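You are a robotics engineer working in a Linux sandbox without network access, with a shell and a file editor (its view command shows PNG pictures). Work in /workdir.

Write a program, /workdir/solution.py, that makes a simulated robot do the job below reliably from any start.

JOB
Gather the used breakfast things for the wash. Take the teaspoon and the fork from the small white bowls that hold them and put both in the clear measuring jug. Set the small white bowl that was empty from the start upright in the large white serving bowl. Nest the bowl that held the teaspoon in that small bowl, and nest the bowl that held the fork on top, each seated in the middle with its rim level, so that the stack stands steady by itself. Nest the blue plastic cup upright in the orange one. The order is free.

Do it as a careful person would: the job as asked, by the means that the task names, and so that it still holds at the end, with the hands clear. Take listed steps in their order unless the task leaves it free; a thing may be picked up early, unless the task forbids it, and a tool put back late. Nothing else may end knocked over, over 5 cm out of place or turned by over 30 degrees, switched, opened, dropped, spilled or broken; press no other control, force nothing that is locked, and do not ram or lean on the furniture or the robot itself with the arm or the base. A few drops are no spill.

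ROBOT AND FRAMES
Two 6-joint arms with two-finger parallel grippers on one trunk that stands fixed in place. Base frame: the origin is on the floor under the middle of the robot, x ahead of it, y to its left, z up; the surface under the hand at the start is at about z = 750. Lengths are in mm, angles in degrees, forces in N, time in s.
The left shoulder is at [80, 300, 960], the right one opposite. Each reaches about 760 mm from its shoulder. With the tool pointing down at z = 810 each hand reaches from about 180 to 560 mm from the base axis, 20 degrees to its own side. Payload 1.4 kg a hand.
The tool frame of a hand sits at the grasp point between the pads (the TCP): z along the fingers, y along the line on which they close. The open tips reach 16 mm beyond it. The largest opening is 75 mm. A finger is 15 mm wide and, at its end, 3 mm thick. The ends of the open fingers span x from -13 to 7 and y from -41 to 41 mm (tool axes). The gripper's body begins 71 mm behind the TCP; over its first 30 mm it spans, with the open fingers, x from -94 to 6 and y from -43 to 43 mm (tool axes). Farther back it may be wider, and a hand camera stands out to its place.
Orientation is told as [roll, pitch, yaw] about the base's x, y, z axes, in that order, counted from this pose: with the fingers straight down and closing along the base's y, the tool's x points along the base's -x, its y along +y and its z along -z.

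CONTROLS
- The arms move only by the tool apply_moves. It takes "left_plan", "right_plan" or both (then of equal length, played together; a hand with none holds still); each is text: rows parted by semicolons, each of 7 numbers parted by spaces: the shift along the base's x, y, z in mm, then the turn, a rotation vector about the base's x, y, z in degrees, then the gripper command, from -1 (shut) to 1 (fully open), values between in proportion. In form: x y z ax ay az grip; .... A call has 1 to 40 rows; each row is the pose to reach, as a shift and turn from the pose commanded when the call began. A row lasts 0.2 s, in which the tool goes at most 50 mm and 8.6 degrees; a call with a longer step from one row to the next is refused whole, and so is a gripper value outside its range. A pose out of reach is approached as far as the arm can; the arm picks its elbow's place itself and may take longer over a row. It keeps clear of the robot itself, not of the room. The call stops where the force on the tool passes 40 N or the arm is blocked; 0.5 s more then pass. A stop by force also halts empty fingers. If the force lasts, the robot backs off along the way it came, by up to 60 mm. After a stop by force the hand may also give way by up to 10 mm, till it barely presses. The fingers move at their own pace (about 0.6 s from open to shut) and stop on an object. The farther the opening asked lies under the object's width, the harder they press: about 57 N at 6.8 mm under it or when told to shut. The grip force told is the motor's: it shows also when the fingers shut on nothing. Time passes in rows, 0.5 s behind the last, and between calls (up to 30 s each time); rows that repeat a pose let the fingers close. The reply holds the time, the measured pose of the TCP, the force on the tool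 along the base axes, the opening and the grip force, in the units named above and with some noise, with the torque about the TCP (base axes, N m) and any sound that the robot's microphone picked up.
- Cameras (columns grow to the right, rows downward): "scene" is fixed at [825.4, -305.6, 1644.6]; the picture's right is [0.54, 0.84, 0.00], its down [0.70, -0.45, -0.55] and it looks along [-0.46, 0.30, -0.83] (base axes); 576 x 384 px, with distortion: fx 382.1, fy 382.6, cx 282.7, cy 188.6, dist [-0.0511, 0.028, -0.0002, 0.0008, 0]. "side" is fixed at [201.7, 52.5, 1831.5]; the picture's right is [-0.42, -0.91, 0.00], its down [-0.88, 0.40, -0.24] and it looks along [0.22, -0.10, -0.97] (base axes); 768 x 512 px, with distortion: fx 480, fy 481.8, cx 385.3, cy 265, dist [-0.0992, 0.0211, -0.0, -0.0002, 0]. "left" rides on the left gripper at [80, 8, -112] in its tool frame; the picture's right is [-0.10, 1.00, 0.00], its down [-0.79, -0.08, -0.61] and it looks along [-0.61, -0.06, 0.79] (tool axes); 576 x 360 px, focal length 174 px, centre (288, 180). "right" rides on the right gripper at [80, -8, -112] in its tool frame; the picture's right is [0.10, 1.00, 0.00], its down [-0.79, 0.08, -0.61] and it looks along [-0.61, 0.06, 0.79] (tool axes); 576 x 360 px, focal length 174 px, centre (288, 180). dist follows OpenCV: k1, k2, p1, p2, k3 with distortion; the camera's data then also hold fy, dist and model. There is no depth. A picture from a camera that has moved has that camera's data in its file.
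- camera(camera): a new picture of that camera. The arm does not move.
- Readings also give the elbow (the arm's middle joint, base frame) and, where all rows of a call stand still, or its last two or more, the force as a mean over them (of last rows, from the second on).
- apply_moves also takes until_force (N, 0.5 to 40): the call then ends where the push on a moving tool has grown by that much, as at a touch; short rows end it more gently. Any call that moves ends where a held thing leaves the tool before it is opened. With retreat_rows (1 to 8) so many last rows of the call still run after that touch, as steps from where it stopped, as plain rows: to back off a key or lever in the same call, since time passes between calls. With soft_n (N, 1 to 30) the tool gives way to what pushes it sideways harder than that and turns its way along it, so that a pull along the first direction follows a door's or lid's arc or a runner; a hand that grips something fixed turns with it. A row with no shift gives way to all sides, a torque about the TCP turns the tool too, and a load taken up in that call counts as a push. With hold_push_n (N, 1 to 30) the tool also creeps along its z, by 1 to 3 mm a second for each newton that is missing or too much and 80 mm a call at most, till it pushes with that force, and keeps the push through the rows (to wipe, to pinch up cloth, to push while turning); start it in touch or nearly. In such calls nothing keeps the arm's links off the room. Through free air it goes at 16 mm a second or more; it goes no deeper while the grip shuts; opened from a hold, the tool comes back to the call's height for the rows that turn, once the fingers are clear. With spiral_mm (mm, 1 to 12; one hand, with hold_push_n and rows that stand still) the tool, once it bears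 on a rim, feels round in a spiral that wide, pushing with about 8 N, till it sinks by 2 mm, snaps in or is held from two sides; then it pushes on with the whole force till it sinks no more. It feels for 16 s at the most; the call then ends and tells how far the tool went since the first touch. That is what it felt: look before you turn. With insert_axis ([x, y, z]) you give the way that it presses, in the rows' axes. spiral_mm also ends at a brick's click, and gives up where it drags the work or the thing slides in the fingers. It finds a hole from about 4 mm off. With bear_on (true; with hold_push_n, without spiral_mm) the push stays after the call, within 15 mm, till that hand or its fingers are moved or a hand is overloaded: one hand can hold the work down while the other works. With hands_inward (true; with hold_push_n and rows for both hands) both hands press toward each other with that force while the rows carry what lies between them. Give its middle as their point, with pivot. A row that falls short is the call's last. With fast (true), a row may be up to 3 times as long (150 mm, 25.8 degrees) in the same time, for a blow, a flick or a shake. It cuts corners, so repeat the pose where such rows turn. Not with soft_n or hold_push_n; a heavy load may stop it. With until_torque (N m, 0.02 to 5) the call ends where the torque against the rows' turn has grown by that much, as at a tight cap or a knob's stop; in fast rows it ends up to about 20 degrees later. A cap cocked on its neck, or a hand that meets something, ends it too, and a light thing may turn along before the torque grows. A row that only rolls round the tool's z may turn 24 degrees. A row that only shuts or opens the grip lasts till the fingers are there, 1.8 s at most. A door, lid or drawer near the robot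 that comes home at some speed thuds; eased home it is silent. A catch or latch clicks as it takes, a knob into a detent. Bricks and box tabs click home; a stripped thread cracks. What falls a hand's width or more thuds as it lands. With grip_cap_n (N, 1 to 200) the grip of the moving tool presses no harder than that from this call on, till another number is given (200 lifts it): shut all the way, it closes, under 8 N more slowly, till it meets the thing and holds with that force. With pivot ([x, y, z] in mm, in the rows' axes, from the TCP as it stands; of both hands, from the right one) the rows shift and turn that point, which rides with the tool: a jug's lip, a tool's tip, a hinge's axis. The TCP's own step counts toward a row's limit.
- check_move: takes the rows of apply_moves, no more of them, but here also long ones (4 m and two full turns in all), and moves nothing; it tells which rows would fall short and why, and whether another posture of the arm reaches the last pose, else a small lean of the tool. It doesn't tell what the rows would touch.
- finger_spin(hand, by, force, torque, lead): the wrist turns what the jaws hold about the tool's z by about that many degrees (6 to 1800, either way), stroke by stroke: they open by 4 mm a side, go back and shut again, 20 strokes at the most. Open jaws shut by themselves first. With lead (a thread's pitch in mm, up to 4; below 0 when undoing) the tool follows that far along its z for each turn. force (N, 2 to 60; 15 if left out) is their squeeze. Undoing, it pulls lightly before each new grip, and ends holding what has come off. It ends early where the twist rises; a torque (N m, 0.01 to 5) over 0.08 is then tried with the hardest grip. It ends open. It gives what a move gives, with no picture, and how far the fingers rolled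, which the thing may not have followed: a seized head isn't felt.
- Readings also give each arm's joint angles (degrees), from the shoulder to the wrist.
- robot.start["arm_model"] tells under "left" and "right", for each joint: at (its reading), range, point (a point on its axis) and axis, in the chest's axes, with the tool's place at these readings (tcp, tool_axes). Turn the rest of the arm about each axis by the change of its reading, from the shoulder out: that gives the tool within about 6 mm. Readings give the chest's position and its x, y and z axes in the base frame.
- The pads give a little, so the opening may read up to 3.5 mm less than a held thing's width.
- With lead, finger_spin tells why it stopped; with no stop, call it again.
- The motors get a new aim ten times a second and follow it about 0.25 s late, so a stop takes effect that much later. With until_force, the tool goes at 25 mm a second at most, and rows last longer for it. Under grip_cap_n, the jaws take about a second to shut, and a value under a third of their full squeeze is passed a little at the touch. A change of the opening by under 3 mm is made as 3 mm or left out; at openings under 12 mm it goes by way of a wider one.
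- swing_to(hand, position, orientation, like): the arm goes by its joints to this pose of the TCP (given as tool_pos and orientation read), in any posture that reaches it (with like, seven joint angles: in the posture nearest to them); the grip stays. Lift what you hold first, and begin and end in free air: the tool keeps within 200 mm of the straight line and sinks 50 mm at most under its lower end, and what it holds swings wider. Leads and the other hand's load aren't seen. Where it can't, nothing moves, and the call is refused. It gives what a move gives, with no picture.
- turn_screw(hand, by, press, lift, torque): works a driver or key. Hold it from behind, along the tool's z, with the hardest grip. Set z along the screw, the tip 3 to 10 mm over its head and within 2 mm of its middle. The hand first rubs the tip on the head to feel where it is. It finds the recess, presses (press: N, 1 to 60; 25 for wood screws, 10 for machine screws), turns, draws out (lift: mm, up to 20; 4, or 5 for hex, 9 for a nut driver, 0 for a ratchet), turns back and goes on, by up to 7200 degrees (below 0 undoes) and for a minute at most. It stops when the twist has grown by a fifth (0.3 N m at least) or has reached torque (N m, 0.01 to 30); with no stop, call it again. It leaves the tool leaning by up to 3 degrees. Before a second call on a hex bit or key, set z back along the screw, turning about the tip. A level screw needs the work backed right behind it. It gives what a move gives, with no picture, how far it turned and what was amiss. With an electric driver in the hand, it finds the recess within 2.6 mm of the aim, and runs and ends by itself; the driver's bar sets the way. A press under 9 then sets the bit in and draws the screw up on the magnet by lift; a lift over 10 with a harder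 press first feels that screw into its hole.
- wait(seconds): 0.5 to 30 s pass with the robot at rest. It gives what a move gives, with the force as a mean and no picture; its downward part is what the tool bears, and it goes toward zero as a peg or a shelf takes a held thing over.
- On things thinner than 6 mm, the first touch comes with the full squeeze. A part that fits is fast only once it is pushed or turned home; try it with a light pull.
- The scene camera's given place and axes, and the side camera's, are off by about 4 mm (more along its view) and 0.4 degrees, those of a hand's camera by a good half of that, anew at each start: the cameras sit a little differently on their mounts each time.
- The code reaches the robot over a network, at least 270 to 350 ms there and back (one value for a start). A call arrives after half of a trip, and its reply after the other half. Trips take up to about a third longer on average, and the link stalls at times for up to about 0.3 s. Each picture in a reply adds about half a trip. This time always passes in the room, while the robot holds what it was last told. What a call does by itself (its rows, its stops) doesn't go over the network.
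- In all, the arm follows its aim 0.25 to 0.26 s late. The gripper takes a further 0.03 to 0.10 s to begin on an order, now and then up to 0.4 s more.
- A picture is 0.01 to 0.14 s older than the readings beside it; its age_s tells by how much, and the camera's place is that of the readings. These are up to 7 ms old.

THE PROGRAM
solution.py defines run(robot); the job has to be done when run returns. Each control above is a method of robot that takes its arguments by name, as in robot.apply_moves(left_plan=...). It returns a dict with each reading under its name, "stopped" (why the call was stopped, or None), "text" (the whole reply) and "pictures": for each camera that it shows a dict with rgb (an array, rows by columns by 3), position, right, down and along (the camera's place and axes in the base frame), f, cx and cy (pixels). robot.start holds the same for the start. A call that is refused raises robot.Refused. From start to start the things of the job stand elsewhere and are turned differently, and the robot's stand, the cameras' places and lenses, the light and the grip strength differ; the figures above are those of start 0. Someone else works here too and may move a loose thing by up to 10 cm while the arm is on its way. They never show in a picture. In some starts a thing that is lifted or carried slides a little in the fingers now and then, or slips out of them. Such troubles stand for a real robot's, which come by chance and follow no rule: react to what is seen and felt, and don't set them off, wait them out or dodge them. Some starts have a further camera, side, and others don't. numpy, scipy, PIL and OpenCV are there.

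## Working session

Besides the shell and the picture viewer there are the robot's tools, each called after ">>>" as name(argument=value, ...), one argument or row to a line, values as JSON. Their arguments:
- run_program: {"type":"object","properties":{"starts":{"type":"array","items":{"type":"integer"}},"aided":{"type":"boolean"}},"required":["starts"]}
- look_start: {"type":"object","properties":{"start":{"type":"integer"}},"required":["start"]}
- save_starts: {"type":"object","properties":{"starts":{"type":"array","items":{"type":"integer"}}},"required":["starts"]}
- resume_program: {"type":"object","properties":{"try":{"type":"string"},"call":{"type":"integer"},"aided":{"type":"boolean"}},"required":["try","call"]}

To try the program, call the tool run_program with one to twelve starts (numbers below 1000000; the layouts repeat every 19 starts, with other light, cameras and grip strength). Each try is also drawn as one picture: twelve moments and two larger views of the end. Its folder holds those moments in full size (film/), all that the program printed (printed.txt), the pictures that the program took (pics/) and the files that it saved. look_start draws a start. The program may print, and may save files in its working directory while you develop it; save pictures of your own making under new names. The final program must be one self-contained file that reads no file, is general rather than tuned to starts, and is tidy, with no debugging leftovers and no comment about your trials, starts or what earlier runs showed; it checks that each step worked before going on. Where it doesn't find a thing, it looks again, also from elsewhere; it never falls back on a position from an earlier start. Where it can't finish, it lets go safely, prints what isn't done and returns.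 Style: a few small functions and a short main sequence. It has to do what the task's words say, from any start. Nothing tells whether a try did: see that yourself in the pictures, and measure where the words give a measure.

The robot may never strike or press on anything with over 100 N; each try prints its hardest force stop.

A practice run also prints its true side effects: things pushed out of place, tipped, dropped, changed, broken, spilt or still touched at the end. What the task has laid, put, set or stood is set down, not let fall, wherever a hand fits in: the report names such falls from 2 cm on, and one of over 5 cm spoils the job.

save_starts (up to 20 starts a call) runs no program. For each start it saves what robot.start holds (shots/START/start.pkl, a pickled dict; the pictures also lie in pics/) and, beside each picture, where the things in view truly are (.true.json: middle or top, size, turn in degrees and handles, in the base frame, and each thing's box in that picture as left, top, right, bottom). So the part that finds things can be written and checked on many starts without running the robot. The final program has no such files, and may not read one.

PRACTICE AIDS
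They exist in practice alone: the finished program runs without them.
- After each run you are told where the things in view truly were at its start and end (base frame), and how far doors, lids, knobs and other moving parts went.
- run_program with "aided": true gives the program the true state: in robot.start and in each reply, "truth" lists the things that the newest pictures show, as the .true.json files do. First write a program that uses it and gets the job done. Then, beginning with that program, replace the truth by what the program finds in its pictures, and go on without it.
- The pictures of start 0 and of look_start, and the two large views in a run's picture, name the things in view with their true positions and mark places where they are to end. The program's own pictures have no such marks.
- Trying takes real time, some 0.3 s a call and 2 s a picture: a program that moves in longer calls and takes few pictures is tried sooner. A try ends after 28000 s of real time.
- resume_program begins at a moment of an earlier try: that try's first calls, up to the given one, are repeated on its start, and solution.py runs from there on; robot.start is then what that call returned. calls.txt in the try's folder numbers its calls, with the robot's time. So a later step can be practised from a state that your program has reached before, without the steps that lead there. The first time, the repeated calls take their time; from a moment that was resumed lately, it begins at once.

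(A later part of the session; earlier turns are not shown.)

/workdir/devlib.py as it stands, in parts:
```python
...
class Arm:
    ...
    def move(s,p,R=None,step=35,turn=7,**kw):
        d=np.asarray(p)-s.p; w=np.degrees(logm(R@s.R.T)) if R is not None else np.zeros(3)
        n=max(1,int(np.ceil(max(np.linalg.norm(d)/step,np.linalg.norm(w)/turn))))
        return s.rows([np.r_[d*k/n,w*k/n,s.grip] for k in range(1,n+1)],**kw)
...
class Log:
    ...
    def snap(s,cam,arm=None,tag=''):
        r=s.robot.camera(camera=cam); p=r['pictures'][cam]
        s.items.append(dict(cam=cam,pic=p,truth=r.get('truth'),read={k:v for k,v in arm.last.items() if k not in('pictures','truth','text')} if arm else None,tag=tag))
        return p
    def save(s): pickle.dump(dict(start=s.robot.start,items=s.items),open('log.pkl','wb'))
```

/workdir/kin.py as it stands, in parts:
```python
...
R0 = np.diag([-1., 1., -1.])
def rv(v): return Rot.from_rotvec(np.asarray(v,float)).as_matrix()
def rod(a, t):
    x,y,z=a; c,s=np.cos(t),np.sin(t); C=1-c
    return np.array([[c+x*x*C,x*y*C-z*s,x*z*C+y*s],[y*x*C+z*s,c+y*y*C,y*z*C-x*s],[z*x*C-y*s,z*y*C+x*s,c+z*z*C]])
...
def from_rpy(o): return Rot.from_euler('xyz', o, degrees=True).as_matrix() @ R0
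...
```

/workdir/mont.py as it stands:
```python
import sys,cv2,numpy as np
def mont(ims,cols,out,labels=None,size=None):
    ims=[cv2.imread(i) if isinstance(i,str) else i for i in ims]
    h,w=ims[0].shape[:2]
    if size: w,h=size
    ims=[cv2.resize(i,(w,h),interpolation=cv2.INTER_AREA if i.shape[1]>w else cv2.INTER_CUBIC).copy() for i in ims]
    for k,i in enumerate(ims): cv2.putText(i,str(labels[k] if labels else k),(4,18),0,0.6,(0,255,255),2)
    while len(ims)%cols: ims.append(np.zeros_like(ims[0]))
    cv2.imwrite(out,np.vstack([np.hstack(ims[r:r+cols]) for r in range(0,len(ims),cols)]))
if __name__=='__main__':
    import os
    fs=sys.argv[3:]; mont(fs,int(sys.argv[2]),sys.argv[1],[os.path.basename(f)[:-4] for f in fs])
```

View /workdir/viz/a.png

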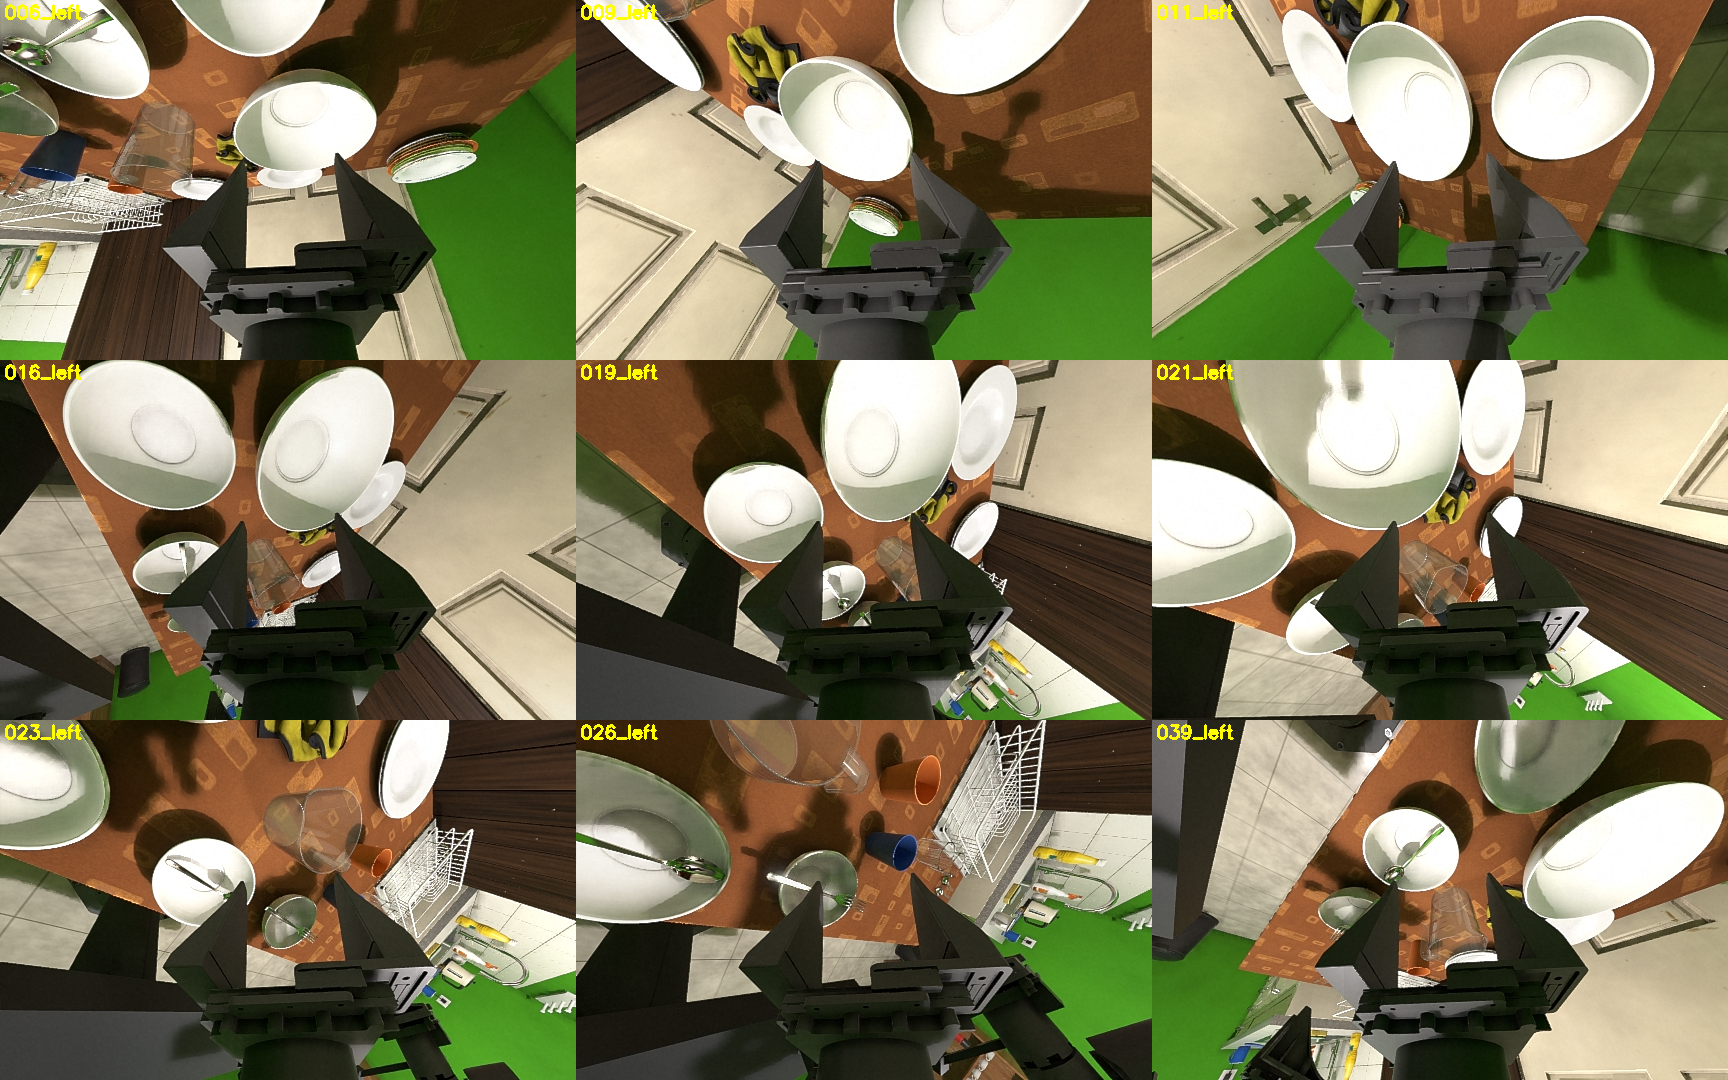

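```bash
cd /workdir; python3 mont.py viz/a.png 3 $(ls runs/005_start3/pics/*_right.png | sed -n '2p;4p;7p;8p;9p;13p')
```

```text
(no output)
```

View /workdir/viz/a.png

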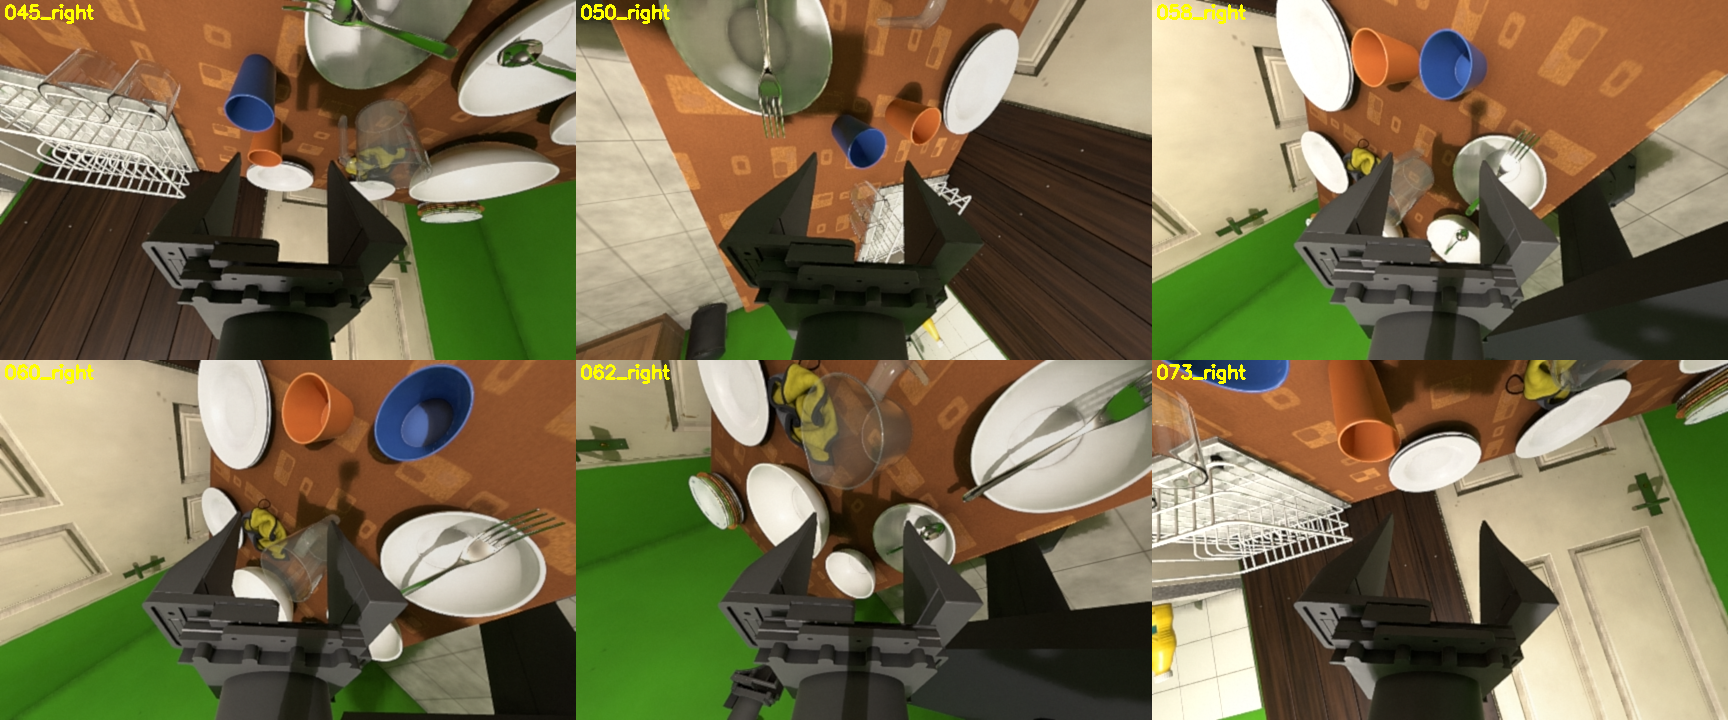

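```bash
cd /workdir; cat > vis0.py <<'EOF'
import numpy as np, cv2, pickle
from scipy.optimize import least_squares
from scipy.ndimage import map_coordinates, gaussian_filter
from kin import *
class Cam:
    def __init__(s,pic):
        s.p=np.array(pic['position'],float); s.R=Rot.from_matrix(np.array([pic['right'],pic['down'],pic['along']]).T).as_matrix()
        s.f=np.array([pic['f'],pic.get('fy',pic['f'])]); s.c=np.array([pic['cx'],pic['cy']])-0.5; s.k=np.array(pic.get('dist',np.zeros(5))); s.rgb=pic['rgb']
    def proj(s,X,p=None,R=None):
        Y=(X-(s.p if p is None else p))@(s.R if R is None else R)
        z=np.maximum(Y[...,2],1.0); x=Y[...,0]/z; y=Y[...,1]/z; r2=x*x+y*y; k=s.k
        g=1+k[0]*r2+k[1]*r2*r2+k[4]*r2**3
        return np.stack([x*g+2*k[2]*x*y+k[3]*(r2+2*x*x),y*g+k[2]*(r2+2*y*y)+2*k[3]*x*y],-1)*s.f+s.c
def circle(c,r,n=90):
    a=np.linspace(0,2*np.pi,n,endpoint=False)
    return np.asarray(c)+r*np.stack([np.cos(a),np.sin(a),0*a],1)
def hand_mask(hand):
    m=np.zeros((360,576),np.uint8)
    P=np.array([[248,155],[250,255],[330,240],[330,148],[342,148],[420,205],[442,245],[410,320],[370,360],[225,360],[195,310],[158,235],[180,205]])
    if hand=='right': P=P*[-1,1]+[576,0]
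    cv2.fillPoly(m,[P.astype(np.int32)],1); return cv2.dilate(m,np.ones((7,7)))>0
def rims(truth):
    o=[]
    for t in truth:
        if 'centre' not in t: continue
        c=t['centre']
        if t['name']=='cereal bowl': o.append(('b',[c[0],c[1],816.5],74.5))
        if t['name']=='serving bowl': o.append(('s',[c[0],c[1],848],124))
        if t['name']=='plastic cup': o.append(('c',[c[0],c[1],849.5],36.5))
    return o
def fit_cam(cam,rs,mask,x0=None,free=6):
    img=cam.rgb.astype(np.float32); H,W=img.shape[:2]
    sm=[gaussian_filter(img[...,k],0.8) for k in range(3)]
    X=np.vstack([circle(c,r,n=int(r*1.6)) for k,c,r in rs]); kind=np.concatenate([[k]*int(r*1.6) for k,c,r in rs])
    C=np.vstack([np.tile(c,(int(r*1.6),1)) for k,c,r in rs]); Xo=X+(X-C)*0.01; T=np.cross([0,0,1],X-C)*0.01
    def pose(x): return cam.p+x[3:6], rv(x[:3])@cam.R
    def frame(x):
        p,R=pose(x); u=cam.proj(X,p,R); t=cam.proj(X+T,p,R)-u; n=np.stack([t[:,1],-t[:,0]],1); n/=np.linalg.norm(n,axis=1)[:,None]+1e-9
        n*=np.sign(((cam.proj(Xo,p,R)-u)*n).sum(1))[:,None]
        ok=((X-p)@R[:,2]>30)&(u[:,0]>3)&(u[:,0]<W-4)&(u[:,1]>3)&(u[:,1]<H-4)
        if mask is not None: ok[ok]&=~mask[u[ok,1].astype(int),u[ok,0].astype(int)]
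        return u,n,ok
    x=np.zeros(6) if x0 is None else x0
    for w in (22,14,8,5,3,2,2):
        u,n,ok=frame(x); idx=np.nonzero(ok)[0]
        s=np.arange(-w,w+.01,0.5); P=u[idx,None]+s[None,:,None]*n[idx,None]
        V=np.stack([map_coordinates(c,[P[...,1],P[...,0]],order=1,mode='nearest') for c in sm],-1)
        G=np.gradient(V,axis=1)
        g=np.where((kind[idx]=='c')[:,None],np.linalg.norm(G,axis=2),-G[...,2])
        if mask is not None: g[mask[np.clip(P[...,1],0,H-1).astype(int),np.clip(P[...,0],0,W-1).astype(int)]]=0
        j=g.argmax(1); gm=g.max(1); good=(gm>4)&(j>0)&(j<len(s)-1); j=np.clip(j,1,len(s)-2); r=np.arange(len(j))
        a,b,c=g[r,j-1],g[r,j],g[r,j+1]; off=s[j]+0.25*(a-c)/np.minimum(a-2*b+c,-1e-6)
        idx=idx[good]; E=u[idx]+off[good,None]*n[idx]; N=n[idx]
        def res(x):
            p,R=pose(x); return np.r_[((cam.proj(X[idx],p,R)-E)*N).sum(1),x[:3]/0.1,x[3:]/(10 if w<10 else 3)]
        x=least_squares(res,x,loss='cauchy',f_scale=max(0.5,w/6),x_scale=[.01]*3+[1]*3).x
    e=res(x)[:-6]
    return x,len(e),np.median(np.abs(e)),frame(x),E
EOF
cat > an1.py <<'EOF'
import sys
from vis0 import *
from mont import mont
np.set_printoptions(precision=1,suppress=True,linewidth=200)
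out=[]
for run in sys.argv[1:]:
    d=pickle.load(open(run+'/log.pkl','rb')); rs=rims(d['start']['truth']); ims=[]
    for it in d['items']:
        cam=Cam(it['pic']); h=it['cam']
        x,n,e,(u,nn,ok),E=fit_cam(cam,rs,hand_mask(h) if h in('left','right') else None)
        im=cam.rgb[:,:,::-1].copy()
        for a in u[ok]: cv2.circle(im,tuple(np.round(a).astype(int)),1,(0,0,255),-1)
        if it['read']:
            ims.append(im)
            r=it['read']; p=np.array(r[h+'_tool_pos']); R=from_rpy(r[h+'_orientation']); q=np.array(r[h+'_joint angles'])[[0,1,3,4,5,6]]
            dR=rv(x[:3]); ptrue=cam.p+x[3:]+dR@(p-cam.p)
            print(h[0],q.round().astype(int),'rot(tool)',np.degrees(R.T@x[:3]),'rot',np.degrees(x[:3]),'dTCP',ptrue-p,n,round(e,2))
            out.append((run,h,q,p,R,x[:3],ptrue-p,n,e))
        else: print(h,np.degrees(x[:3]),x[3:],n,round(e,2))
    mont(ims,5,'viz/a.png',size=(384,240))
pickle.dump(out,open('an1.pkl','wb'))
EOF
python3 an1.py runs/005_start5 runs/005_start3
```

```text
scene [ 0.1 -0.3 -0.2] [-6.  -9.7  3.1] 603 0.31
side [-0.8  0.8 -0.5] [16.4 11.6  4.9] 624 0.38
l [ 7  8 99 44 90  0] rot(tool) [-0.5 -2.3  1.6] rot [ 0.9 -2.4 -1.1] dTCP [-1.7  0.5  2.9] 466 0.38
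l [  1   6 103  41  87  54] rot(tool) [ 1.5 -1.2  1.4] rot [ 0.6 -2.  -1.1] dTCP [-1.4  1.7  3.6] 249 0.17
l [ -1   1 111  38  86  88] rot(tool) [ 1.7 -0.2  1.5] rot [ 0.8 -1.8 -1.1] dTCP [-0.8  0.8  5.2] 249 0.26
l [ 6  8 98 44 89  0] rot(tool) [-0.5 -2.2  1.6] rot [ 0.9 -2.4 -1.1] dTCP [-1.5  0.2  2.9] 460 0.35
l [ 14   6 104  41  93 -54] rot(tool) [-1.8 -0.7  1.1] rot [ 0.6 -2.  -0.8] dTCP [-1.   0.2  5.3] 321 0.24
l [ 15   0 112  38  94 -88] rot(tool) [-1.4  0.2  1.5] rot [ 0.6 -1.5 -1.2] dTCP [ 0.3 -0.6  6.3] 311 0.28
l [ 18  16  96  28  94 -85] rot(tool) [-1.5  0.3  1.3] rot [ 0.7 -1.7 -0.8] dTCP [-1.4 -1.1  5.3] 236 0.25
l [ 39  16  91  42  93 -85] rot(tool) [-3.1  1.   1.7] rot [-0.2 -3.5 -1. ] dTCP [-6.9 -4.1  2.6] 287 0.25
l [ 51  31  75  35  94 -85] rot(tool) [-3.1  1.   1.9] rot [-0.8 -3.6 -0.9] dTCP [-8.9 -2.8  2.3] 193 0.31
l [46 40 54 46 91  0] rot(tool) [7.  1.7 3.6] rot [-0.7  3.5 -7.2] dTCP [ 26.1 -14.6  -8.4] 91 0.24
l [27 21 83 46 87 55] rot(tool) [ 1.8 -2.3  2.3] rot [ 0.3 -3.4 -1.4] dTCP [-5.6 -3.9  1.6] 379 0.32
l [ 8 25 83 22 88 29] rot(tool) [2.4 0.  3.9] rot [ 1.3 -1.5 -4.1] dTCP [-6.   2.3  4.2] 128 0.12
l [ 4 34 72 18 89  0] rot(tool) [-0.  -1.1  1.2] rot [ 0.9 -1.2 -0.7] dTCP [-2.7  0.   6. ] 79 0.11
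l [34 19 85 66 90 -1] rot(tool) [-0.5 -2.1  2.1] rot [-0.5 -2.2 -2.1] dTCP [-0.3 -0.8  2.7] 346 0.34
l [ 8  9 97 45 90  0] rot(tool) [-0.4 -2.1  1.8] rot [ 1.  -2.3 -1.4] dTCP [-1.7 -1.3  2.8] 472 0.4
r [ 7  8 99 44 90  0] rot(tool) [ 0.9 -0.4  4. ] rot [ 1.2 -0.2 -3.9] dTCP [-6.3  0.4  2.9] 440 0.46
r [  2   6 103  41  88  54] rot(tool) [ 0.1 -1.6  3.6] rot [ 0.7 -0.7 -3.8] dTCP [-3.1  4.2  3.6] 153 0.33
r [ -1   1 111  38  87  88] rot(tool) [-1.8 -2.2  3.4] rot [-0.2 -1.6 -4.1] dTCP [-2.7  4.4  0.3] 162 0.32
r [ 7  8 97 45 89  1] rot(tool) [ 0.9 -0.3  4.1] rot [ 1.3 -0.1 -4. ] dTCP [-5.9  0.6  3. ] 438 0.46
r [ 14   6 104  41  93 -54] rot(tool) [-1.  -0.3  4. ] rot [ 2.5  1.1 -3.1] dTCP [-0.4 -4.5 -2.8] 210 0.28
r [ 15   0 112  38  94 -88] rot(tool) [-0.2  1.1  4. ] rot [ 1.   0.3 -4. ] dTCP [-7.9 -5.3  4.1] 239 0.35
r [ 18  17  95  28  94 -86] rot(tool) [0.5 0.2 4.3] rot [ 2.7  0.1 -3.4] dTCP [-4.7 -4.7 -5.6] 224 0.3
r [ 39  16  91  42  94 -84] rot(tool) [0.6 0.6 3.5] rot [ 1.4  0.2 -3.3] dTCP [-5.4 -4.2 -6.1] 355 0.31
r [ 51  31  75  35  94 -85] rot(tool) [-0.3  1.   3.2] rot [ 0.6  1.1 -3.1] dTCP [-2.9 -3.  -6. ] 404 0.22
r [46 40 56 44 91 -1] rot(tool) [0.8 0.3 3.6] rot [ 1.1  1.4 -3.3] dTCP [-6.   3.3 -4.6] 295 0.17
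r [27 22 83 46 87 55] rot(tool) [ 0.1 -0.9  3.1] rot [ 0.9  0.2 -3.1] dTCP [-1.   4.6 -1.7] 350 0.32
r [ 7 26 83 22 88 29] rot(tool) [ 0.8 -1.3  2.9] rot [ 1.4 -0.5 -2.9] dTCP [-4.6  5.7  1.5] 94 0.42
r [ 5 34 72 18 89  0] rot(tool) [-1.   4.5 -3.9] rot [-3.   4.2  3.1] dTCP [-6.2  2.2 28. ] 62 0.58
r [34 18 86 66 90 -1] rot(tool) [ 1.1 -0.9  3.9] rot [ 0.3 -1.  -4. ] dTCP [-4.2  1.8 -4.5] 307 0.38
r [ 7  9 97 44 90  0] rot(tool) [ 1.  -0.2  3.8] rot [ 1.  -0.1 -3.8] dTCP [-6.9  2.8  3.1] 452 0.44
scene [ 0.  -0.3 -0.2] [-6.5 -6.6  2.8] 628 0.32
side [-1.   0.1 -0.5] [ 5.4 15.2  0.3] 665 0.45
scene [-0.  -0.3 -0.1] [-11.8   1.6  -6.5] 604 0.36
side [-0.7  0.3 -0.1] [ 5.6 15.4 -5.6] 630 0.37
l [ 8  8 98 44 90  0] rot(tool) [0.2 0.3 1.8] rot [ 0.8  0.2 -1.7] dTCP [ 1.8  0.7 -3.8] 378 0.4
l [  1   6 103  41  88  54] rot(tool) [-0.6  0.4  1.7] rot [ 0.9  0.7 -1.5] dTCP [ 2.9  0.1 -4. ] 203 0.19
l [ -1   1 112  38  86  88] rot(tool) [-0.6  0.1  1.9] rot [ 0.9  0.5 -1.7] dTCP [ 2.3  1.  -5.2] 278 0.22
l [ 7  8 98 44 89  0] rot(tool) [0.2 0.2 1.8] rot [ 0.7  0.1 -1.6] dTCP [ 1.9  0.8 -4. ] 370 0.35
l [ 14   6 104  41  94 -54] rot(tool) [0.3 0.1 1.6] rot [ 0.7  0.2 -1.4] dTCP [ 1.1 -0.4 -5.1] 326 0.23
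l [ 15   1 111  38  94 -88] rot(tool) [0.2 0.3 1.6] rot [ 1.1  0.  -1.2] dTCP [-0.9 -1.3 -5.9] 225 0.2
l [ 18  16  96  28  94 -85] rot(tool) [0.6 0.3 1.9] rot [ 1.6  0.3 -1.3] dTCP [ 1.  -1.2 -5.2] 217 0.21
l [ 39  16  92  41  94 -84] rot(tool) [0.3 1.4 2.9] rot [ 2.4 -1.2 -1.8] dTCP [-2.4 -4.1 -3.3] 281 0.35
l [ 52  31  74  36  94 -85] rot(tool) [0.3 1.2 2.9] rot [ 2.2 -1.7 -1.5] dTCP [-2.9 -2.4 -8.2] 244 0.31
l [46 40 54 45 91 -1] rot(tool) [-0.1 -0.1  3. ] rot [ 1.3 -1.5 -2.2] dTCP [-0.2 -2.7 -9.3] 174 0.26
l [27 22 82 46 87 55] rot(tool) [-0.5  0.   2.3] rot [ 1.4 -0.4 -1.9] dTCP [ 1.2 -0.4 -5.4] 314 0.36
l [ 7 26 83 22 87 28] rot(tool) [-0.7  0.5  2.1] rot [ 2.   0.5 -1.1] dTCP [ 4.  -2.3 -5.7] 84 0.14
l [ 5 34 73 18 89  0] rot(tool) [-1.2  0.6  0.1] rot [0.8 0.6 0.9] dTCP [ 0.5  4.1 -3.6] 46 0.1
l [34 19 85 66 91  0] rot(tool) [-0.6  0.4  2. ] rot [ 1.  -0.2 -1.9] dTCP [ 2.9 -1.  -5.8] 358 0.24
l [ 7  8 97 45 90  0] rot(tool) [0.2 0.3 2.1] rot [ 0.9  0.2 -1.9] dTCP [ 1.9 -0.9 -4.3] 384 0.38
r [ 7  8 98 44 90  0] rot(tool) [ 0.5  0.9 -3.5] rot [-2.3  0.6  2.8] dTCP [-3.   0.2 -0.5] 457 0.44
r [  2   6 103  41  88  55] rot(tool) [ 1.9 -1.4 -4.2] rot [-4.1  0.5  2.6] dTCP [-3.   8.4 -3.9] 142 0.28
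r [ -1   1 112  38  86  88] rot(tool) [ 0.6 -2.4 -4.2] rot [-4.1  0.3  2.5] dTCP [-4.1  9.4 -4.8] 182 0.3
r [ 6  8 98 44 89  0] rot(tool) [ 0.5  0.8 -3.5] rot [-2.2  0.5  2.8] dTCP [-3.1  0.5 -0.7] 451 0.45
r [ 14   6 104  41  93 -54] rot(tool) [-0.8 -0.1 -3.2] rot [-1.2  0.5  3. ] dTCP [ 0.2  1.2 -6.7] 281 0.33
r [ 15   1 112  38  94 -88] rot(tool) [-1.9 -0.1 -3.8] rot [-2.2  1.6  3.2] dTCP [ 0.8  1.8 -2.4] 210 0.28
r [ 18  16  96  28  94 -86] rot(tool) [-0.6 -0.1 -3.5] rot [-2.2  0.1  2.7] dTCP [-0.8 -0.7 -5.3] 237 0.31
r [ 39  16  91  42  93 -84] rot(tool) [-1.2 -0.  -4.1] rot [-2.4 -0.1  3.6] dTCP [ 1.3  2.8 -7.5] 337 0.3
r [ 51  30  75  35  94 -85] rot(tool) [-1.9  0.  -4.3] rot [-3.3 -0.6  3.3] dTCP [ 5.6  1.2 -9. ] 314 0.19
r [46 40 54 46 90 -1] rot(tool) [-0.1  1.7 -4.4] rot [-3.2 -0.8  3.4] dTCP [ 5.5  1.9 -8.5] 280 0.23
r [27 22 83 46 87 55] rot(tool) [ 1.7  0.9 -3.5] rot [-2.5  0.6  3.1] dTCP [ 1.9  0.2 -4.7] 298 0.21
r [ 8 26 82 23 88 29] rot(tool) [-0.5  0.7 -4.3] rot [-2.8 -0.2  3.4] dTCP [  2.2  -5.4 -10. ] 84 0.33
r [ 4 34 73 18 89  0] rot(tool) [-10.6   8.1 -21.7] rot [-12.4   6.9  21.2] dTCP [13.2 23.  -7.7] 46 0.23
r [34 18 84 67 90 -1] rot(tool) [ 0.4  0.7 -3.1] rot [-1.2  0.1  3. ] dTCP [ 0.8  1.4 -2.7] 366 0.4
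r [ 8  9 98 44 90  0] rot(tool) [ 0.4  0.9 -3.8] rot [-2.3  0.6  3.1] dTCP [-3.   1.9 -0.9] 453 0.45
scene [-0.2 -0.4 -0.1] [-11.8   4.8  -4.7] 627 0.3
side [-0.6  0.5 -0.1] [ 9.1 13.5 -4.2] 666 0.38
```

View /workdir/viz/a.png

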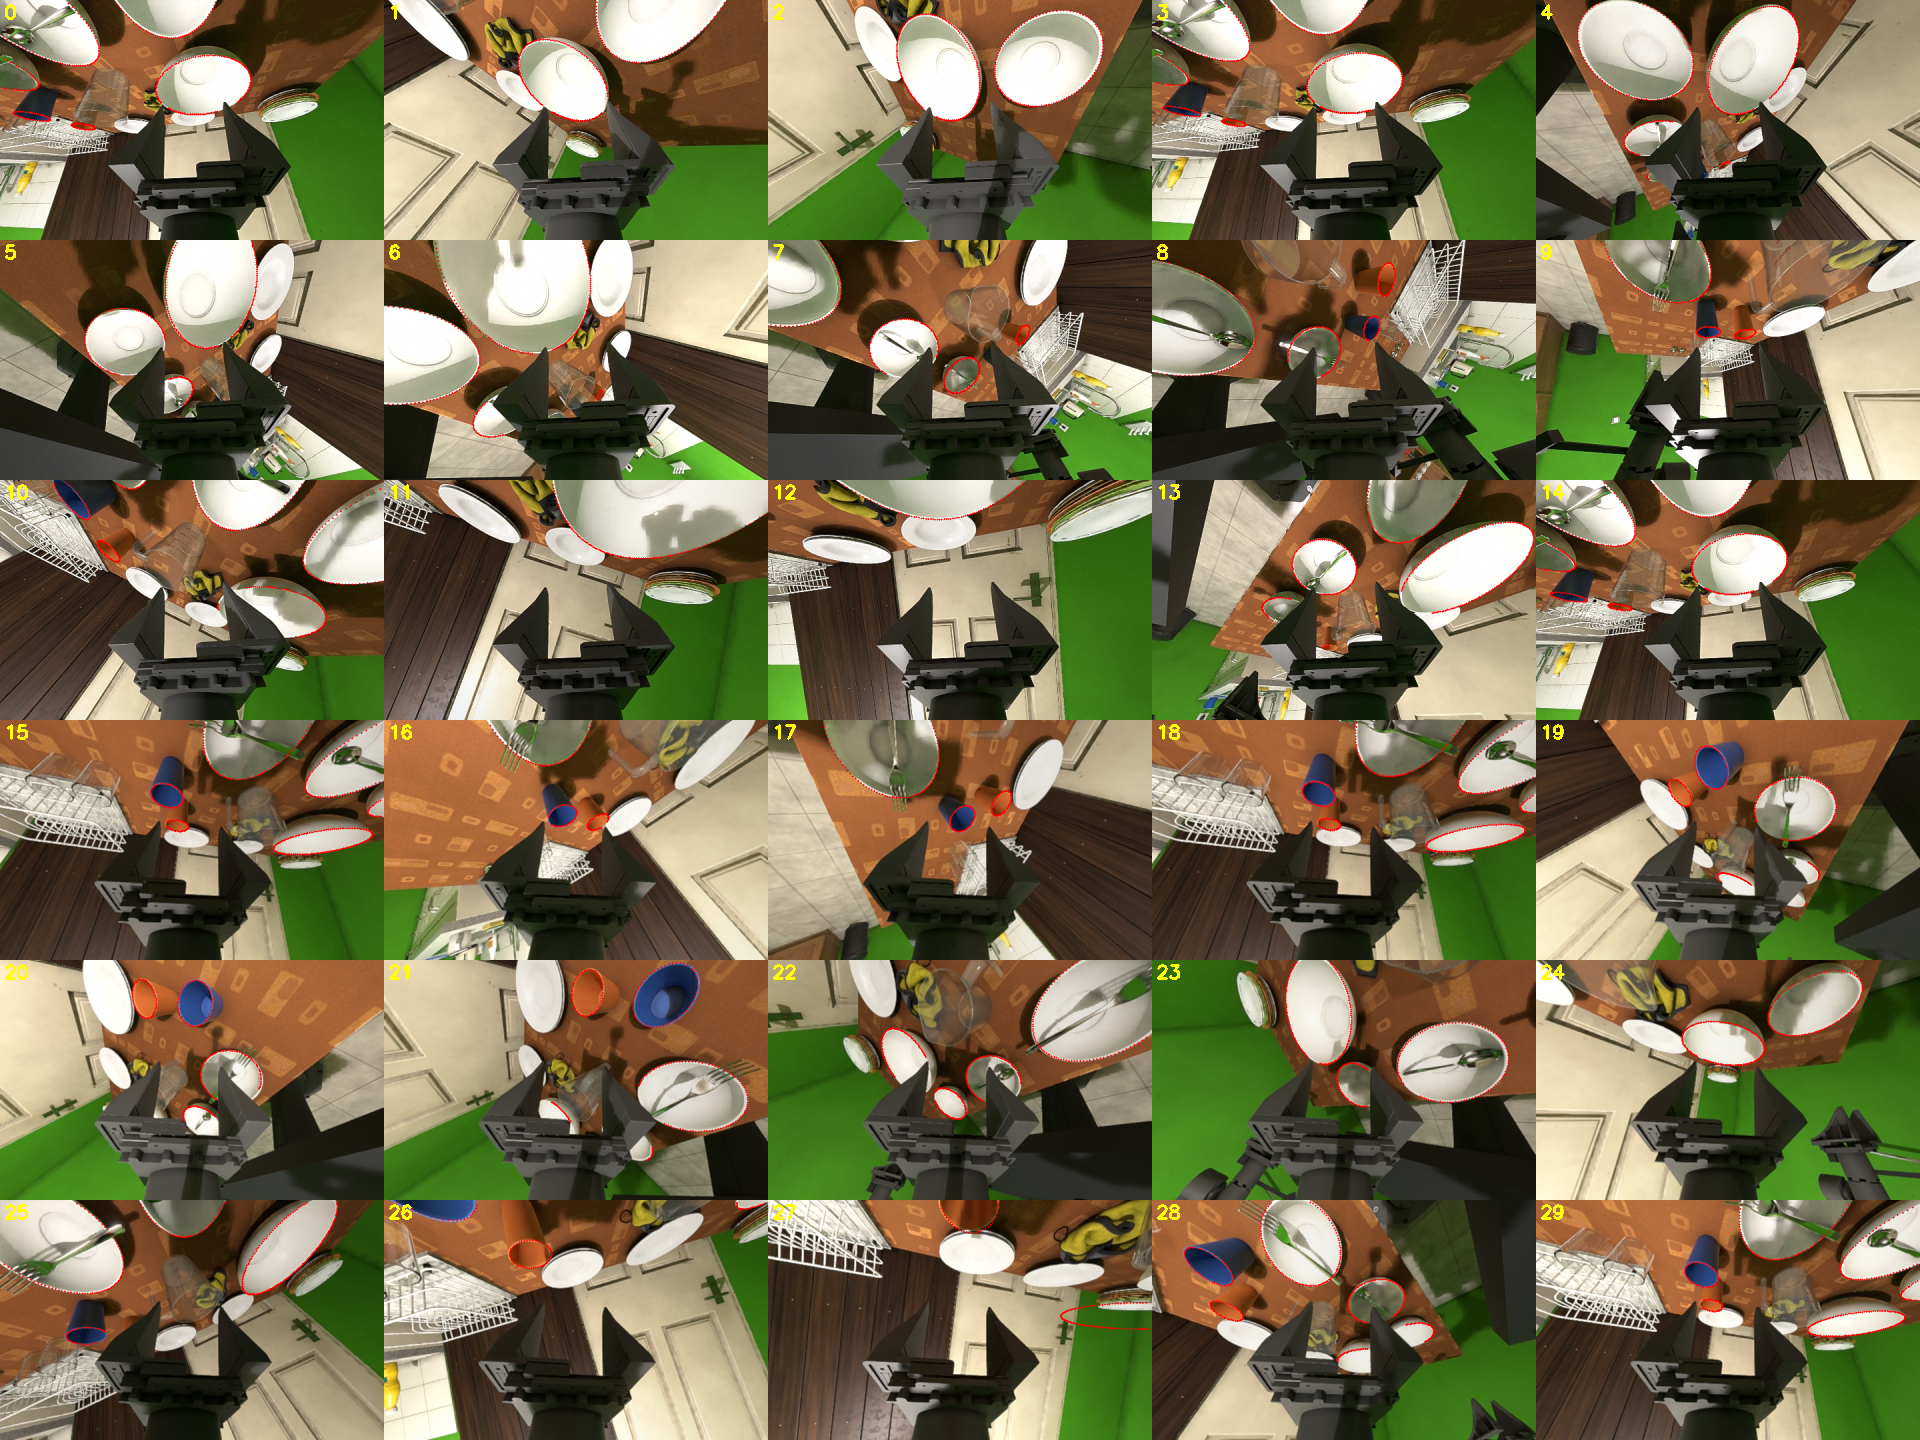

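```bash
cd /workdir; cat > an2.py <<'EOF'
import sys
from vis0 import *
from scipy.sparse import lil_matrix
np.set_printoptions(precision=2,suppress=True,linewidth=200)
def edges(cam,rs,mask,x):
    img=cam.rgb.astype(np.float32); H,W=img.shape[:2]
    sm=[gaussian_filter(img[...,k],0.7) for k in range(3)]
    p,R=cam.p+x[3:], rv(x[:3])@cam.R; out=[]
    for k,c,r in rs:
        X=circle(c,r,int(r*1.2)); D=(X-c)/r; u=cam.proj(X,p,R); t=cam.proj(X+np.cross([0,0,1],D),p,R)-u
        n=np.stack([t[:,1],-t[:,0]],1); n/=np.linalg.norm(n,axis=1)[:,None]+1e-9; n*=np.sign(((cam.proj(X+D,p,R)-u)*n).sum(1))[:,None]
        ok=((X-p)@R[:,2]>30)&(u[:,0]>3)&(u[:,0]<W-4)&(u[:,1]>3)&(u[:,1]<H-4)
        if mask is not None: ok[ok]&=~mask[u[ok,1].astype(int),u[ok,0].astype(int)]
        if ok.sum()<5: continue
        u,n,D=u[ok],n[ok],D[ok]
        s=np.arange(-3,3.01,0.5); P=u[:,None]+s[None,:,None]*n[:,None]
        V=np.stack([map_coordinates(ch,[P[...,1],P[...,0]],order=1,mode='nearest') for ch in sm],-1); G=np.gradient(V,axis=1)
        g=np.linalg.norm(G,axis=2) if k=='c' else -G[...,2]
        j=g.argmax(1); good=(g.max(1)>5)&(j>0)&(j<len(s)-1); j=np.clip(j,1,len(s)-2); i=np.arange(len(j))
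        a,b,cc=g[i,j-1],g[i,j],g[i,j+1]; off=s[j]+0.25*(a-cc)/np.minimum(a-2*b+cc,-1e-6)
        out.append(('bsc'.index(k),np.array(c),D[good],(u+off[:,None]*n)[good],n[good]))
    return out
views=[]
for run in sys.argv[1:]:
    d=pickle.load(open(run+'/log.pkl','rb')); rs=rims(d['start']['truth'])
    for it in d['items']:
        cam=Cam(it['pic']); h=it['cam']
        if h not in('left','right'): continue
        x,n,e,_,E=fit_cam(cam,rs,hand_mask(h))
        if n<140 or np.abs(x[:3]).max()>0.1: continue
        K=Kin(d['start'],h); q=np.radians(np.array(it['read'][h+'_joint angles'])[[0,1,3,4,5,6]])
        views.append(dict(key=(run,h),cam=cam,x=x,ed=edges(cam,rs,hand_mask(h),x),K=K,q=q))
def vres(v,x,g):
    cam=v['cam']; p,R=cam.p+x[3:],rv(x[:3])@cam.R; o=[]
    for k,c,D,E,N in v['ed']:
        r,z,a=g[3*k:3*k+3]; X=np.array([c[0],c[1],z])+r*D
        u=cam.proj(X,p,R); u=(u-cam.c)*(1+g[9]/100)+cam.c+g[10:12]
        ray=(X-p)/np.linalg.norm(X-p,axis=1)[:,None]; side=np.cross(ray,np.cross([0,0,1],D)); side/=np.linalg.norm(side,axis=1)[:,None]
        grow=np.abs(((cam.proj(X+side,p,R)-cam.proj(X,p,R))*N).sum(1))
        o.append(((u-E)*N).sum(1)+a*grow)
    return np.concatenate(o)
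g0=np.array([73,816,2,123,848,2,36,849,1,0,0,0.])
n=len(views); sizes=[len(vres(v,v['x'],g0)) for v in views]
S=lil_matrix((sum(sizes)+3,12+6*n),dtype=int); o=0
for i,m in enumerate(sizes): S[o:o+m,:12]=1; S[o:o+m,12+6*i:18+6*i]=1; o+=m
S[o:,:12]=1
f=lambda z: np.r_[np.concatenate([vres(v,z[12+6*i:18+6*i]*[.01,.01,.01,1,1,1],z[:12]) for i,v in enumerate(views)]),(z[1]+z[2]-818)*30,0,0]
z=least_squares(f,np.r_[g0,np.concatenate([v['x']/[.01,.01,.01,1,1,1] for v in views])],jac_sparsity=S,loss='soft_l1',f_scale=0.3,max_nfev=60,x_scale='jac').x
print('geom',z[:12],'med',np.median(np.abs(f(z))))
for i,v in enumerate(views): v['x']=z[12+6*i:18+6*i]*[.01,.01,.01,1,1,1]
pickle.dump([{k:v[k] for k in('key','x','K','q')}|dict(cp=v['cam'].p,cR=v['cam'].R) for v in views],open('an2.pkl','wb'))
EOF
time python3 an2.py runs/005_start5 runs/005_start3
cat > an3.py <<'EOF'
from vis0 import *
np.set_printoptions(precision=2,suppress=True,linewidth=200)
V=pickle.load(open('an2.pkl','rb'))
for key in sorted({v['key'] for v in V}):
    W=[v for v in V if v['key']==key]; A=[];b=[];Ts=[]
    for v in W:
        p,R,P,ax=v['K'].fk(v['q']); J=np.vstack([ax.T,np.cross(ax,p-P).T])*np.pi/180
        M=np.zeros((6,6)); M[:3,:3]=R*np.pi/180; M[3:,3:]=R; M[3:,:3]=np.cross(R.T,p-v['cp']).T*np.pi/180
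        w=np.array([200,200,200,1,1,1])
        A.append(np.hstack([J,M])*w[:,None]); x=v['x']; b.append(np.r_[x[:3],x[3:]+np.cross(x[:3],p-v['cp'])]*w); Ts.append(J*w[:,None])
    pri=np.diag(1/np.array([2,2,2,2,2,3,.3,.3,.3,2,2,2])*2)
    s=np.linalg.lstsq(np.vstack(A+[pri]),np.r_[np.concatenate(b),np.zeros(12)],rcond=None)[0]
    print(key,s)
    for a,bb,J,v in zip(A,b,Ts,W):
        r=bb-a@s; print('  ',np.degrees(v['q']).round().astype(int),np.degrees(r[:3]/200),r[3:],' joints',np.linalg.solve(J,r))
EOF
python3 an3.py
```

```text
geom [ 73.82 816.82   1.18 123.16 849.31   1.88  36.25 848.83  -0.15  -0.38  -0.26   0.59] med 0.2051184834874966
('runs/005_start3', 'left') [ 0.37  0.7   0.18 -0.56  0.59 -1.79  0.12 -0.14  0.08 -0.91 -1.33 -0.93]
   [ 7  8 98 44 90  0] [-0.35 -0.22  0.19] [-0.23  0.88  1.22]  joints [-0.27 -0.31  0.16 -0.11 -0.31  0.09]
   [  1   6 103  41  88  54] [-0.06  0.01  0.04] [-0.4  -0.66  1.57]  joints [ 0.09 -0.12 -0.22  0.33  0.02  0.15]
   [ -1   1 112  38  86  88] [-0.05 -0.01 -0.04] [-0.38 -0.66  0.72]  joints [ 0.09 -0.11 -0.04  0.13 -0.02  0.07]
   [ 7  8 98 44 89  0] [-0.34 -0.22  0.24] [-0.18  0.8   1.27]  joints [-0.25 -0.3   0.14 -0.11 -0.27  0.16]
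   [ 14   6 104  41  94 -54] [-0.43 -0.18  0.21] [-0.88  0.62  0.21]  joints [-0.2  -0.41  0.44 -0.3  -0.32  0.19]
   [ 15   1 111  38  94 -88] [-0.39 -0.3   0.2 ] [-1.93  0.41 -0.77]  joints [-0.07 -0.65  0.95 -0.68 -0.2   0.26]
   [ 18  16  96  28  94 -85] [-0.17 -0.09 -0.02] [-0.09  0.42  0.88]  joints [-0.1  -0.17  0.07 -0.05 -0.18 -0.01]
   [ 39  16  92  41  94 -84] [ 0.74 -0.18 -0.17] [-0.54 -1.69 -0.04]  joints [ 0.47  0.37 -0.47  0.43  0.75 -0.1 ]
   [ 52  31  74  36  94 -85] [ 0.81 -0.19 -0.13] [ 0.6  -0.76 -2.53]  joints [ 0.16  0.64 -0.57  0.42  0.53 -0.39]
   [46 40 54 45 91 -1] [ 0.37 -0.08 -0.67] [ 1.86 -0.95 -1.59]  joints [-0.08  0.82 -1.11  0.48 -0.25 -0.78]
   [27 22 82 46 87 55] [ 0.35 -0.19 -0.09] [-0.04  0.02 -0.23]  joints [ 0.14 -0.   -0.01  0.01  0.36 -0.16]
   [34 19 85 66 91  0] [ 0.33 -0.2   0.35] [ 0.4   0.18 -0.84]  joints [ 0.1   0.08  0.09 -0.14  0.45  0.38]
   [ 7  8 97 45 90  0] [-0.2  -0.15  0.  ] [-0.38 -0.72  0.74]  joints [ 0.04 -0.22  0.14 -0.1  -0.13  0.12]
('runs/005_start3', 'right') [ 0.21  1.5  -1.    0.75  0.26 -3.39 -0.1  -0.54 -0.09  1.66  1.05 -0.8 ]
   [ 7  8 98 44 90  0] [ 0.05 -0.15 -0.17] [-0.94  0.    1.9 ]  joints [ 0.02 -0.35  0.02  0.18  0.06  0.18]
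   [  2   6 103  41  88  55] [-0.79 -0.06 -0.36] [-1.18  3.53  0.22]  joints [ 1.04 -0.35  0.22  0.05  1.39  0.82]
   [ -1   1 112  38  86  88] [-0.84  0.22 -0.41] [-1.79  4.14  0.04]  joints [ 1.26 -0.38  0.1   0.41  1.56  1.03]
   [ 6  8 98 44 89  0] [ 0.09 -0.21 -0.18] [-1.13  0.37  1.8 ]  joints [ 0.07 -0.44  0.17  0.05  0.07  0.26]
   [ 14   6 104  41  93 -54] [ 0.57 -0.01 -0.26] [-0.06  1.09 -2.08]  joints [-0.03  0.01  0.41 -0.55 -0.37  0.47]
   [ 15   1 112  38  94 -88] [-0.27  1.3  -0.07] [ 1.91  2.69 -0.25]  joints [ 0.37  1.52 -2.13  1.96  0.15  0.42]
   [ 18  16  96  28  94 -86] [ 0.31 -0.33 -0.22] [-1.61 -1.18 -0.3 ]  joints [-0.1  -0.61  1.06 -0.85 -0.07  0.21]
   [ 39  16  91  42  93 -84] [-0.07 -0.31  0.22] [-0.59  0.28 -1.49]  joints [ 0.13 -0.24  0.8  -0.77  0.17 -0.2 ]
   [ 51  30  75  35  94 -85] [-0.31 -0.21  0.22] [ 2.91 -2.07 -1.41]  joints [-0.4   0.09  0.2  -0.23 -0.11 -0.71]
   [46 40 54 46 90 -1] [-0.23 -0.21  0.38] [3.8  0.13 0.27]  joints [-0.27  0.95 -1.68  0.74 -0.18 -0.69]
   [27 22 83 46 87 55] [-0.1   0.16  0.39] [ 1.83 -1.12  1.15]  joints [-0.31  0.5  -1.03  0.75 -0.33 -0.61]
   [34 18 84 67 90 -1] [ 0.18  0.03 -0.36] [ 2.71  0.09 -0.25]  joints [-0.31  0.46 -0.56  0.03 -0.15  0.08]
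   [ 7  9 98 44 90  0] [-0.   -0.16  0.11] [-1.03  1.74  1.69]  joints [ 0.3  -0.33  0.04  0.13  0.12  0.16]
('runs/005_start5', 'left') [ 0.95 -1.74  2.42 -2.73  1.29 -0.87  0.06 -0.1   0.04 -0.95 -0.74 -2.39]
   [ 7  8 99 44 90  0] [-0.18 -0.19  0.18] [-0.95  2.57  1.27]  joints [-0.46 -0.47  0.31 -0.06 -0.28 -0.16]
   [  1   6 103  41  87  54] [-0.27 -0.18  0.02] [-1.11  1.66  2.13]  joints [-0.4  -0.44  0.12  0.14 -0.42 -0.2 ]
   [ -1   1 111  38  86  88] [-0.19 -0.19 -0.09] [-0.23  1.2   2.87]  joints [-0.34 -0.24 -0.29  0.36 -0.38 -0.28]
   [ 6  8 98 44 89  0] [-0.2  -0.14  0.18] [-0.67  2.4   1.17]  joints [-0.45 -0.36  0.2  -0.   -0.29 -0.14]
   [ 14   6 104  41  93 -54] [ 0.02 -0.16  0.26] [-0.78  0.66  1.12]  joints [-0.   -0.29  0.14  0.02  0.18  0.19]
   [ 15   0 112  38  94 -88] [-0.04 -0.13  0.08] [-0.53  0.37  1.94]  joints [-0.02 -0.27 -0.11  0.25  0.03  0.06]
   [ 18  16  96  28  94 -85] [0.24 0.05 0.  ] [ 0.59  0.78 -1.07]  joints [-0.06  0.19 -0.02 -0.06  0.13 -0.19]
   [ 39  16  91  42  93 -85] [ 0.11 -0.44 -0.01] [-1.01 -2.19 -1.96]  joints [ 0.48 -0.05  0.71 -0.92  0.55  0.22]
   [ 51  31  75  35  94 -85] [ 0.19 -0.55  0.01] [-1.01 -2.07 -5.84]  joints [ 0.42  0.16  1.31 -1.67  0.7  -0.01]
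   [27 21 83 46 87 55] [ 0.08 -0.41 -0.23] [-1.87 -1.83 -1.6 ]  joints [ 0.42 -0.44  1.06 -0.95  0.32  0.03]
   [34 19 85 66 90 -1] [-0.25 -0.32 -0.  ] [-0.86 -1.8  -1.68]  joints [ 0.29 -0.33  0.82 -0.89  0.02  0.29]
   [ 7  9 97 45 90  0] [-0.08 -0.11 -0.05] [-1.14  0.75  0.9 ]  joints [-0.14 -0.38  0.28 -0.02 -0.15 -0.13]
('runs/005_start5', 'right') [ 0.19 -0.17  1.07 -1.11  0.81  3.96 -0.18 -0.34  0.01  1.74  0.41 -2.24]
   [ 7  8 99 44 90  0] [ 0.12 -0.23 -0.17] [-0.58 -2.38  2.46]  joints [-0.4  -0.43  0.01  0.17 -0.19 -0.15]
   [  2   6 103  41  88  54] [-0.12 -0.21 -0.06] [-0.63 -0.3   2.09]  joints [ 0.02 -0.36 -0.02  0.17  0.15  0.01]
   [ -1   1 111  38  87  88] [ 0.03 -0.5  -0.08] [-1.34 -0.63  0.88]  joints [-0.12 -0.69  0.75 -0.56 -0.05 -0.01]
   [ 7  8 97 45 89  1] [ 0.16 -0.23 -0.2 ] [-0.64 -2.23  2.56]  joints [-0.39 -0.43 -0.    0.18 -0.21 -0.1 ]
   [ 14   6 104  41  93 -54] [0.79 0.62 0.1 ] [ 3.03 -2.39 -0.51]  joints [-0.97  0.81 -1.09  0.67 -1.32 -0.49]
   [ 15   0 112  38  94 -88] [ 0.03  0.03 -0.26] [-0.68 -1.02  2.11]  joints [-0.1  -0.2  -0.31  0.54  0.05  0.16]
   [ 18  17  95  28  94 -86] [ 0.55  0.13 -0.  ] [ 2.03 -1.46 -1.82]  joints [-0.48  0.33 -0.11 -0.28 -0.74 -0.  ]
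   [ 39  16  91  42  94 -84] [-0.04 -0.51  0.08] [-2.24  1.15 -1.4 ]  joints [ 0.46 -0.5   1.21 -1.07  0.5   0.15]
   [ 51  31  75  35  94 -85] [-0.29 -0.43  0.  ] [-1.75  0.36 -3.17]  joints [ 0.35 -0.2   1.17 -1.02  0.62 -0.06]
   [46 40 56 44 91 -1] [-0.49 -0.29  0.26] [-2.77  2.57 -2.49]  joints [ 0.58  0.06  0.41 -0.31  0.62 -0.11]
   [27 22 83 46 87 55] [-0.03 -0.2   0.37] [-0.67  0.62 -0.7 ]  joints [ 0.11 -0.14  0.39 -0.4  -0.02 -0.28]
   [34 18 86 66 90 -1] [-0.01 -0.41 -0.27] [-0.38  0.44 -2.68]  joints [ 0.19 -0.33  1.05 -1.05  0.32  0.41]
   [ 7  9 97 44 90  0] [-0.02 -0.18  0.02] [-1.29 -0.3   2.32]  joints [-0.   -0.46  0.06  0.22  0.02 -0.04]
real	0m16.665s
user	0m18.979s
sys	0m0.215s
```

```bash
cd /workdir; cat > solution.py <<'EOF'
import sys; sys.path.insert(0,'/workdir')
from devlib import *
def run(robot):
    L=Arm(robot,'left'); Rr=Arm(robot,'right'); log=Log(robot)
    for A in (L,Rr):
        A.move(A.p+[0,0,110],A.pose(A.p,25,0))
    def R(az,t,r=0): return rod([0,0,1],np.radians(az))@rod([0,1,0],-np.radians(t))@rod([0,0,1],np.radians(r))@R0
    for p,o in [((470,430,950),(0,50)),((470,430,830),(0,52)),((470,430,830),(0,35)),((470,430,950),(0,35))]:
        L.move(np.array(p),R(*o)); log.snap('left',L)
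    for p,o in [((520,-360,950),(0,50)),((520,-360,830),(0,52)),((600,-360,830),(0,52)),((520,-360,850),(0,25)),((520,-360,950),(0,30)),((480,-200,930),(0,20,-30)),((480,-200,900),(0,10,0)),((440,-50,930),(30,20,0))]:
        Rr.move(np.array(p),R(*o)); log.snap('right',Rr)
    log.save()
EOF
```

```text
(no output)
```

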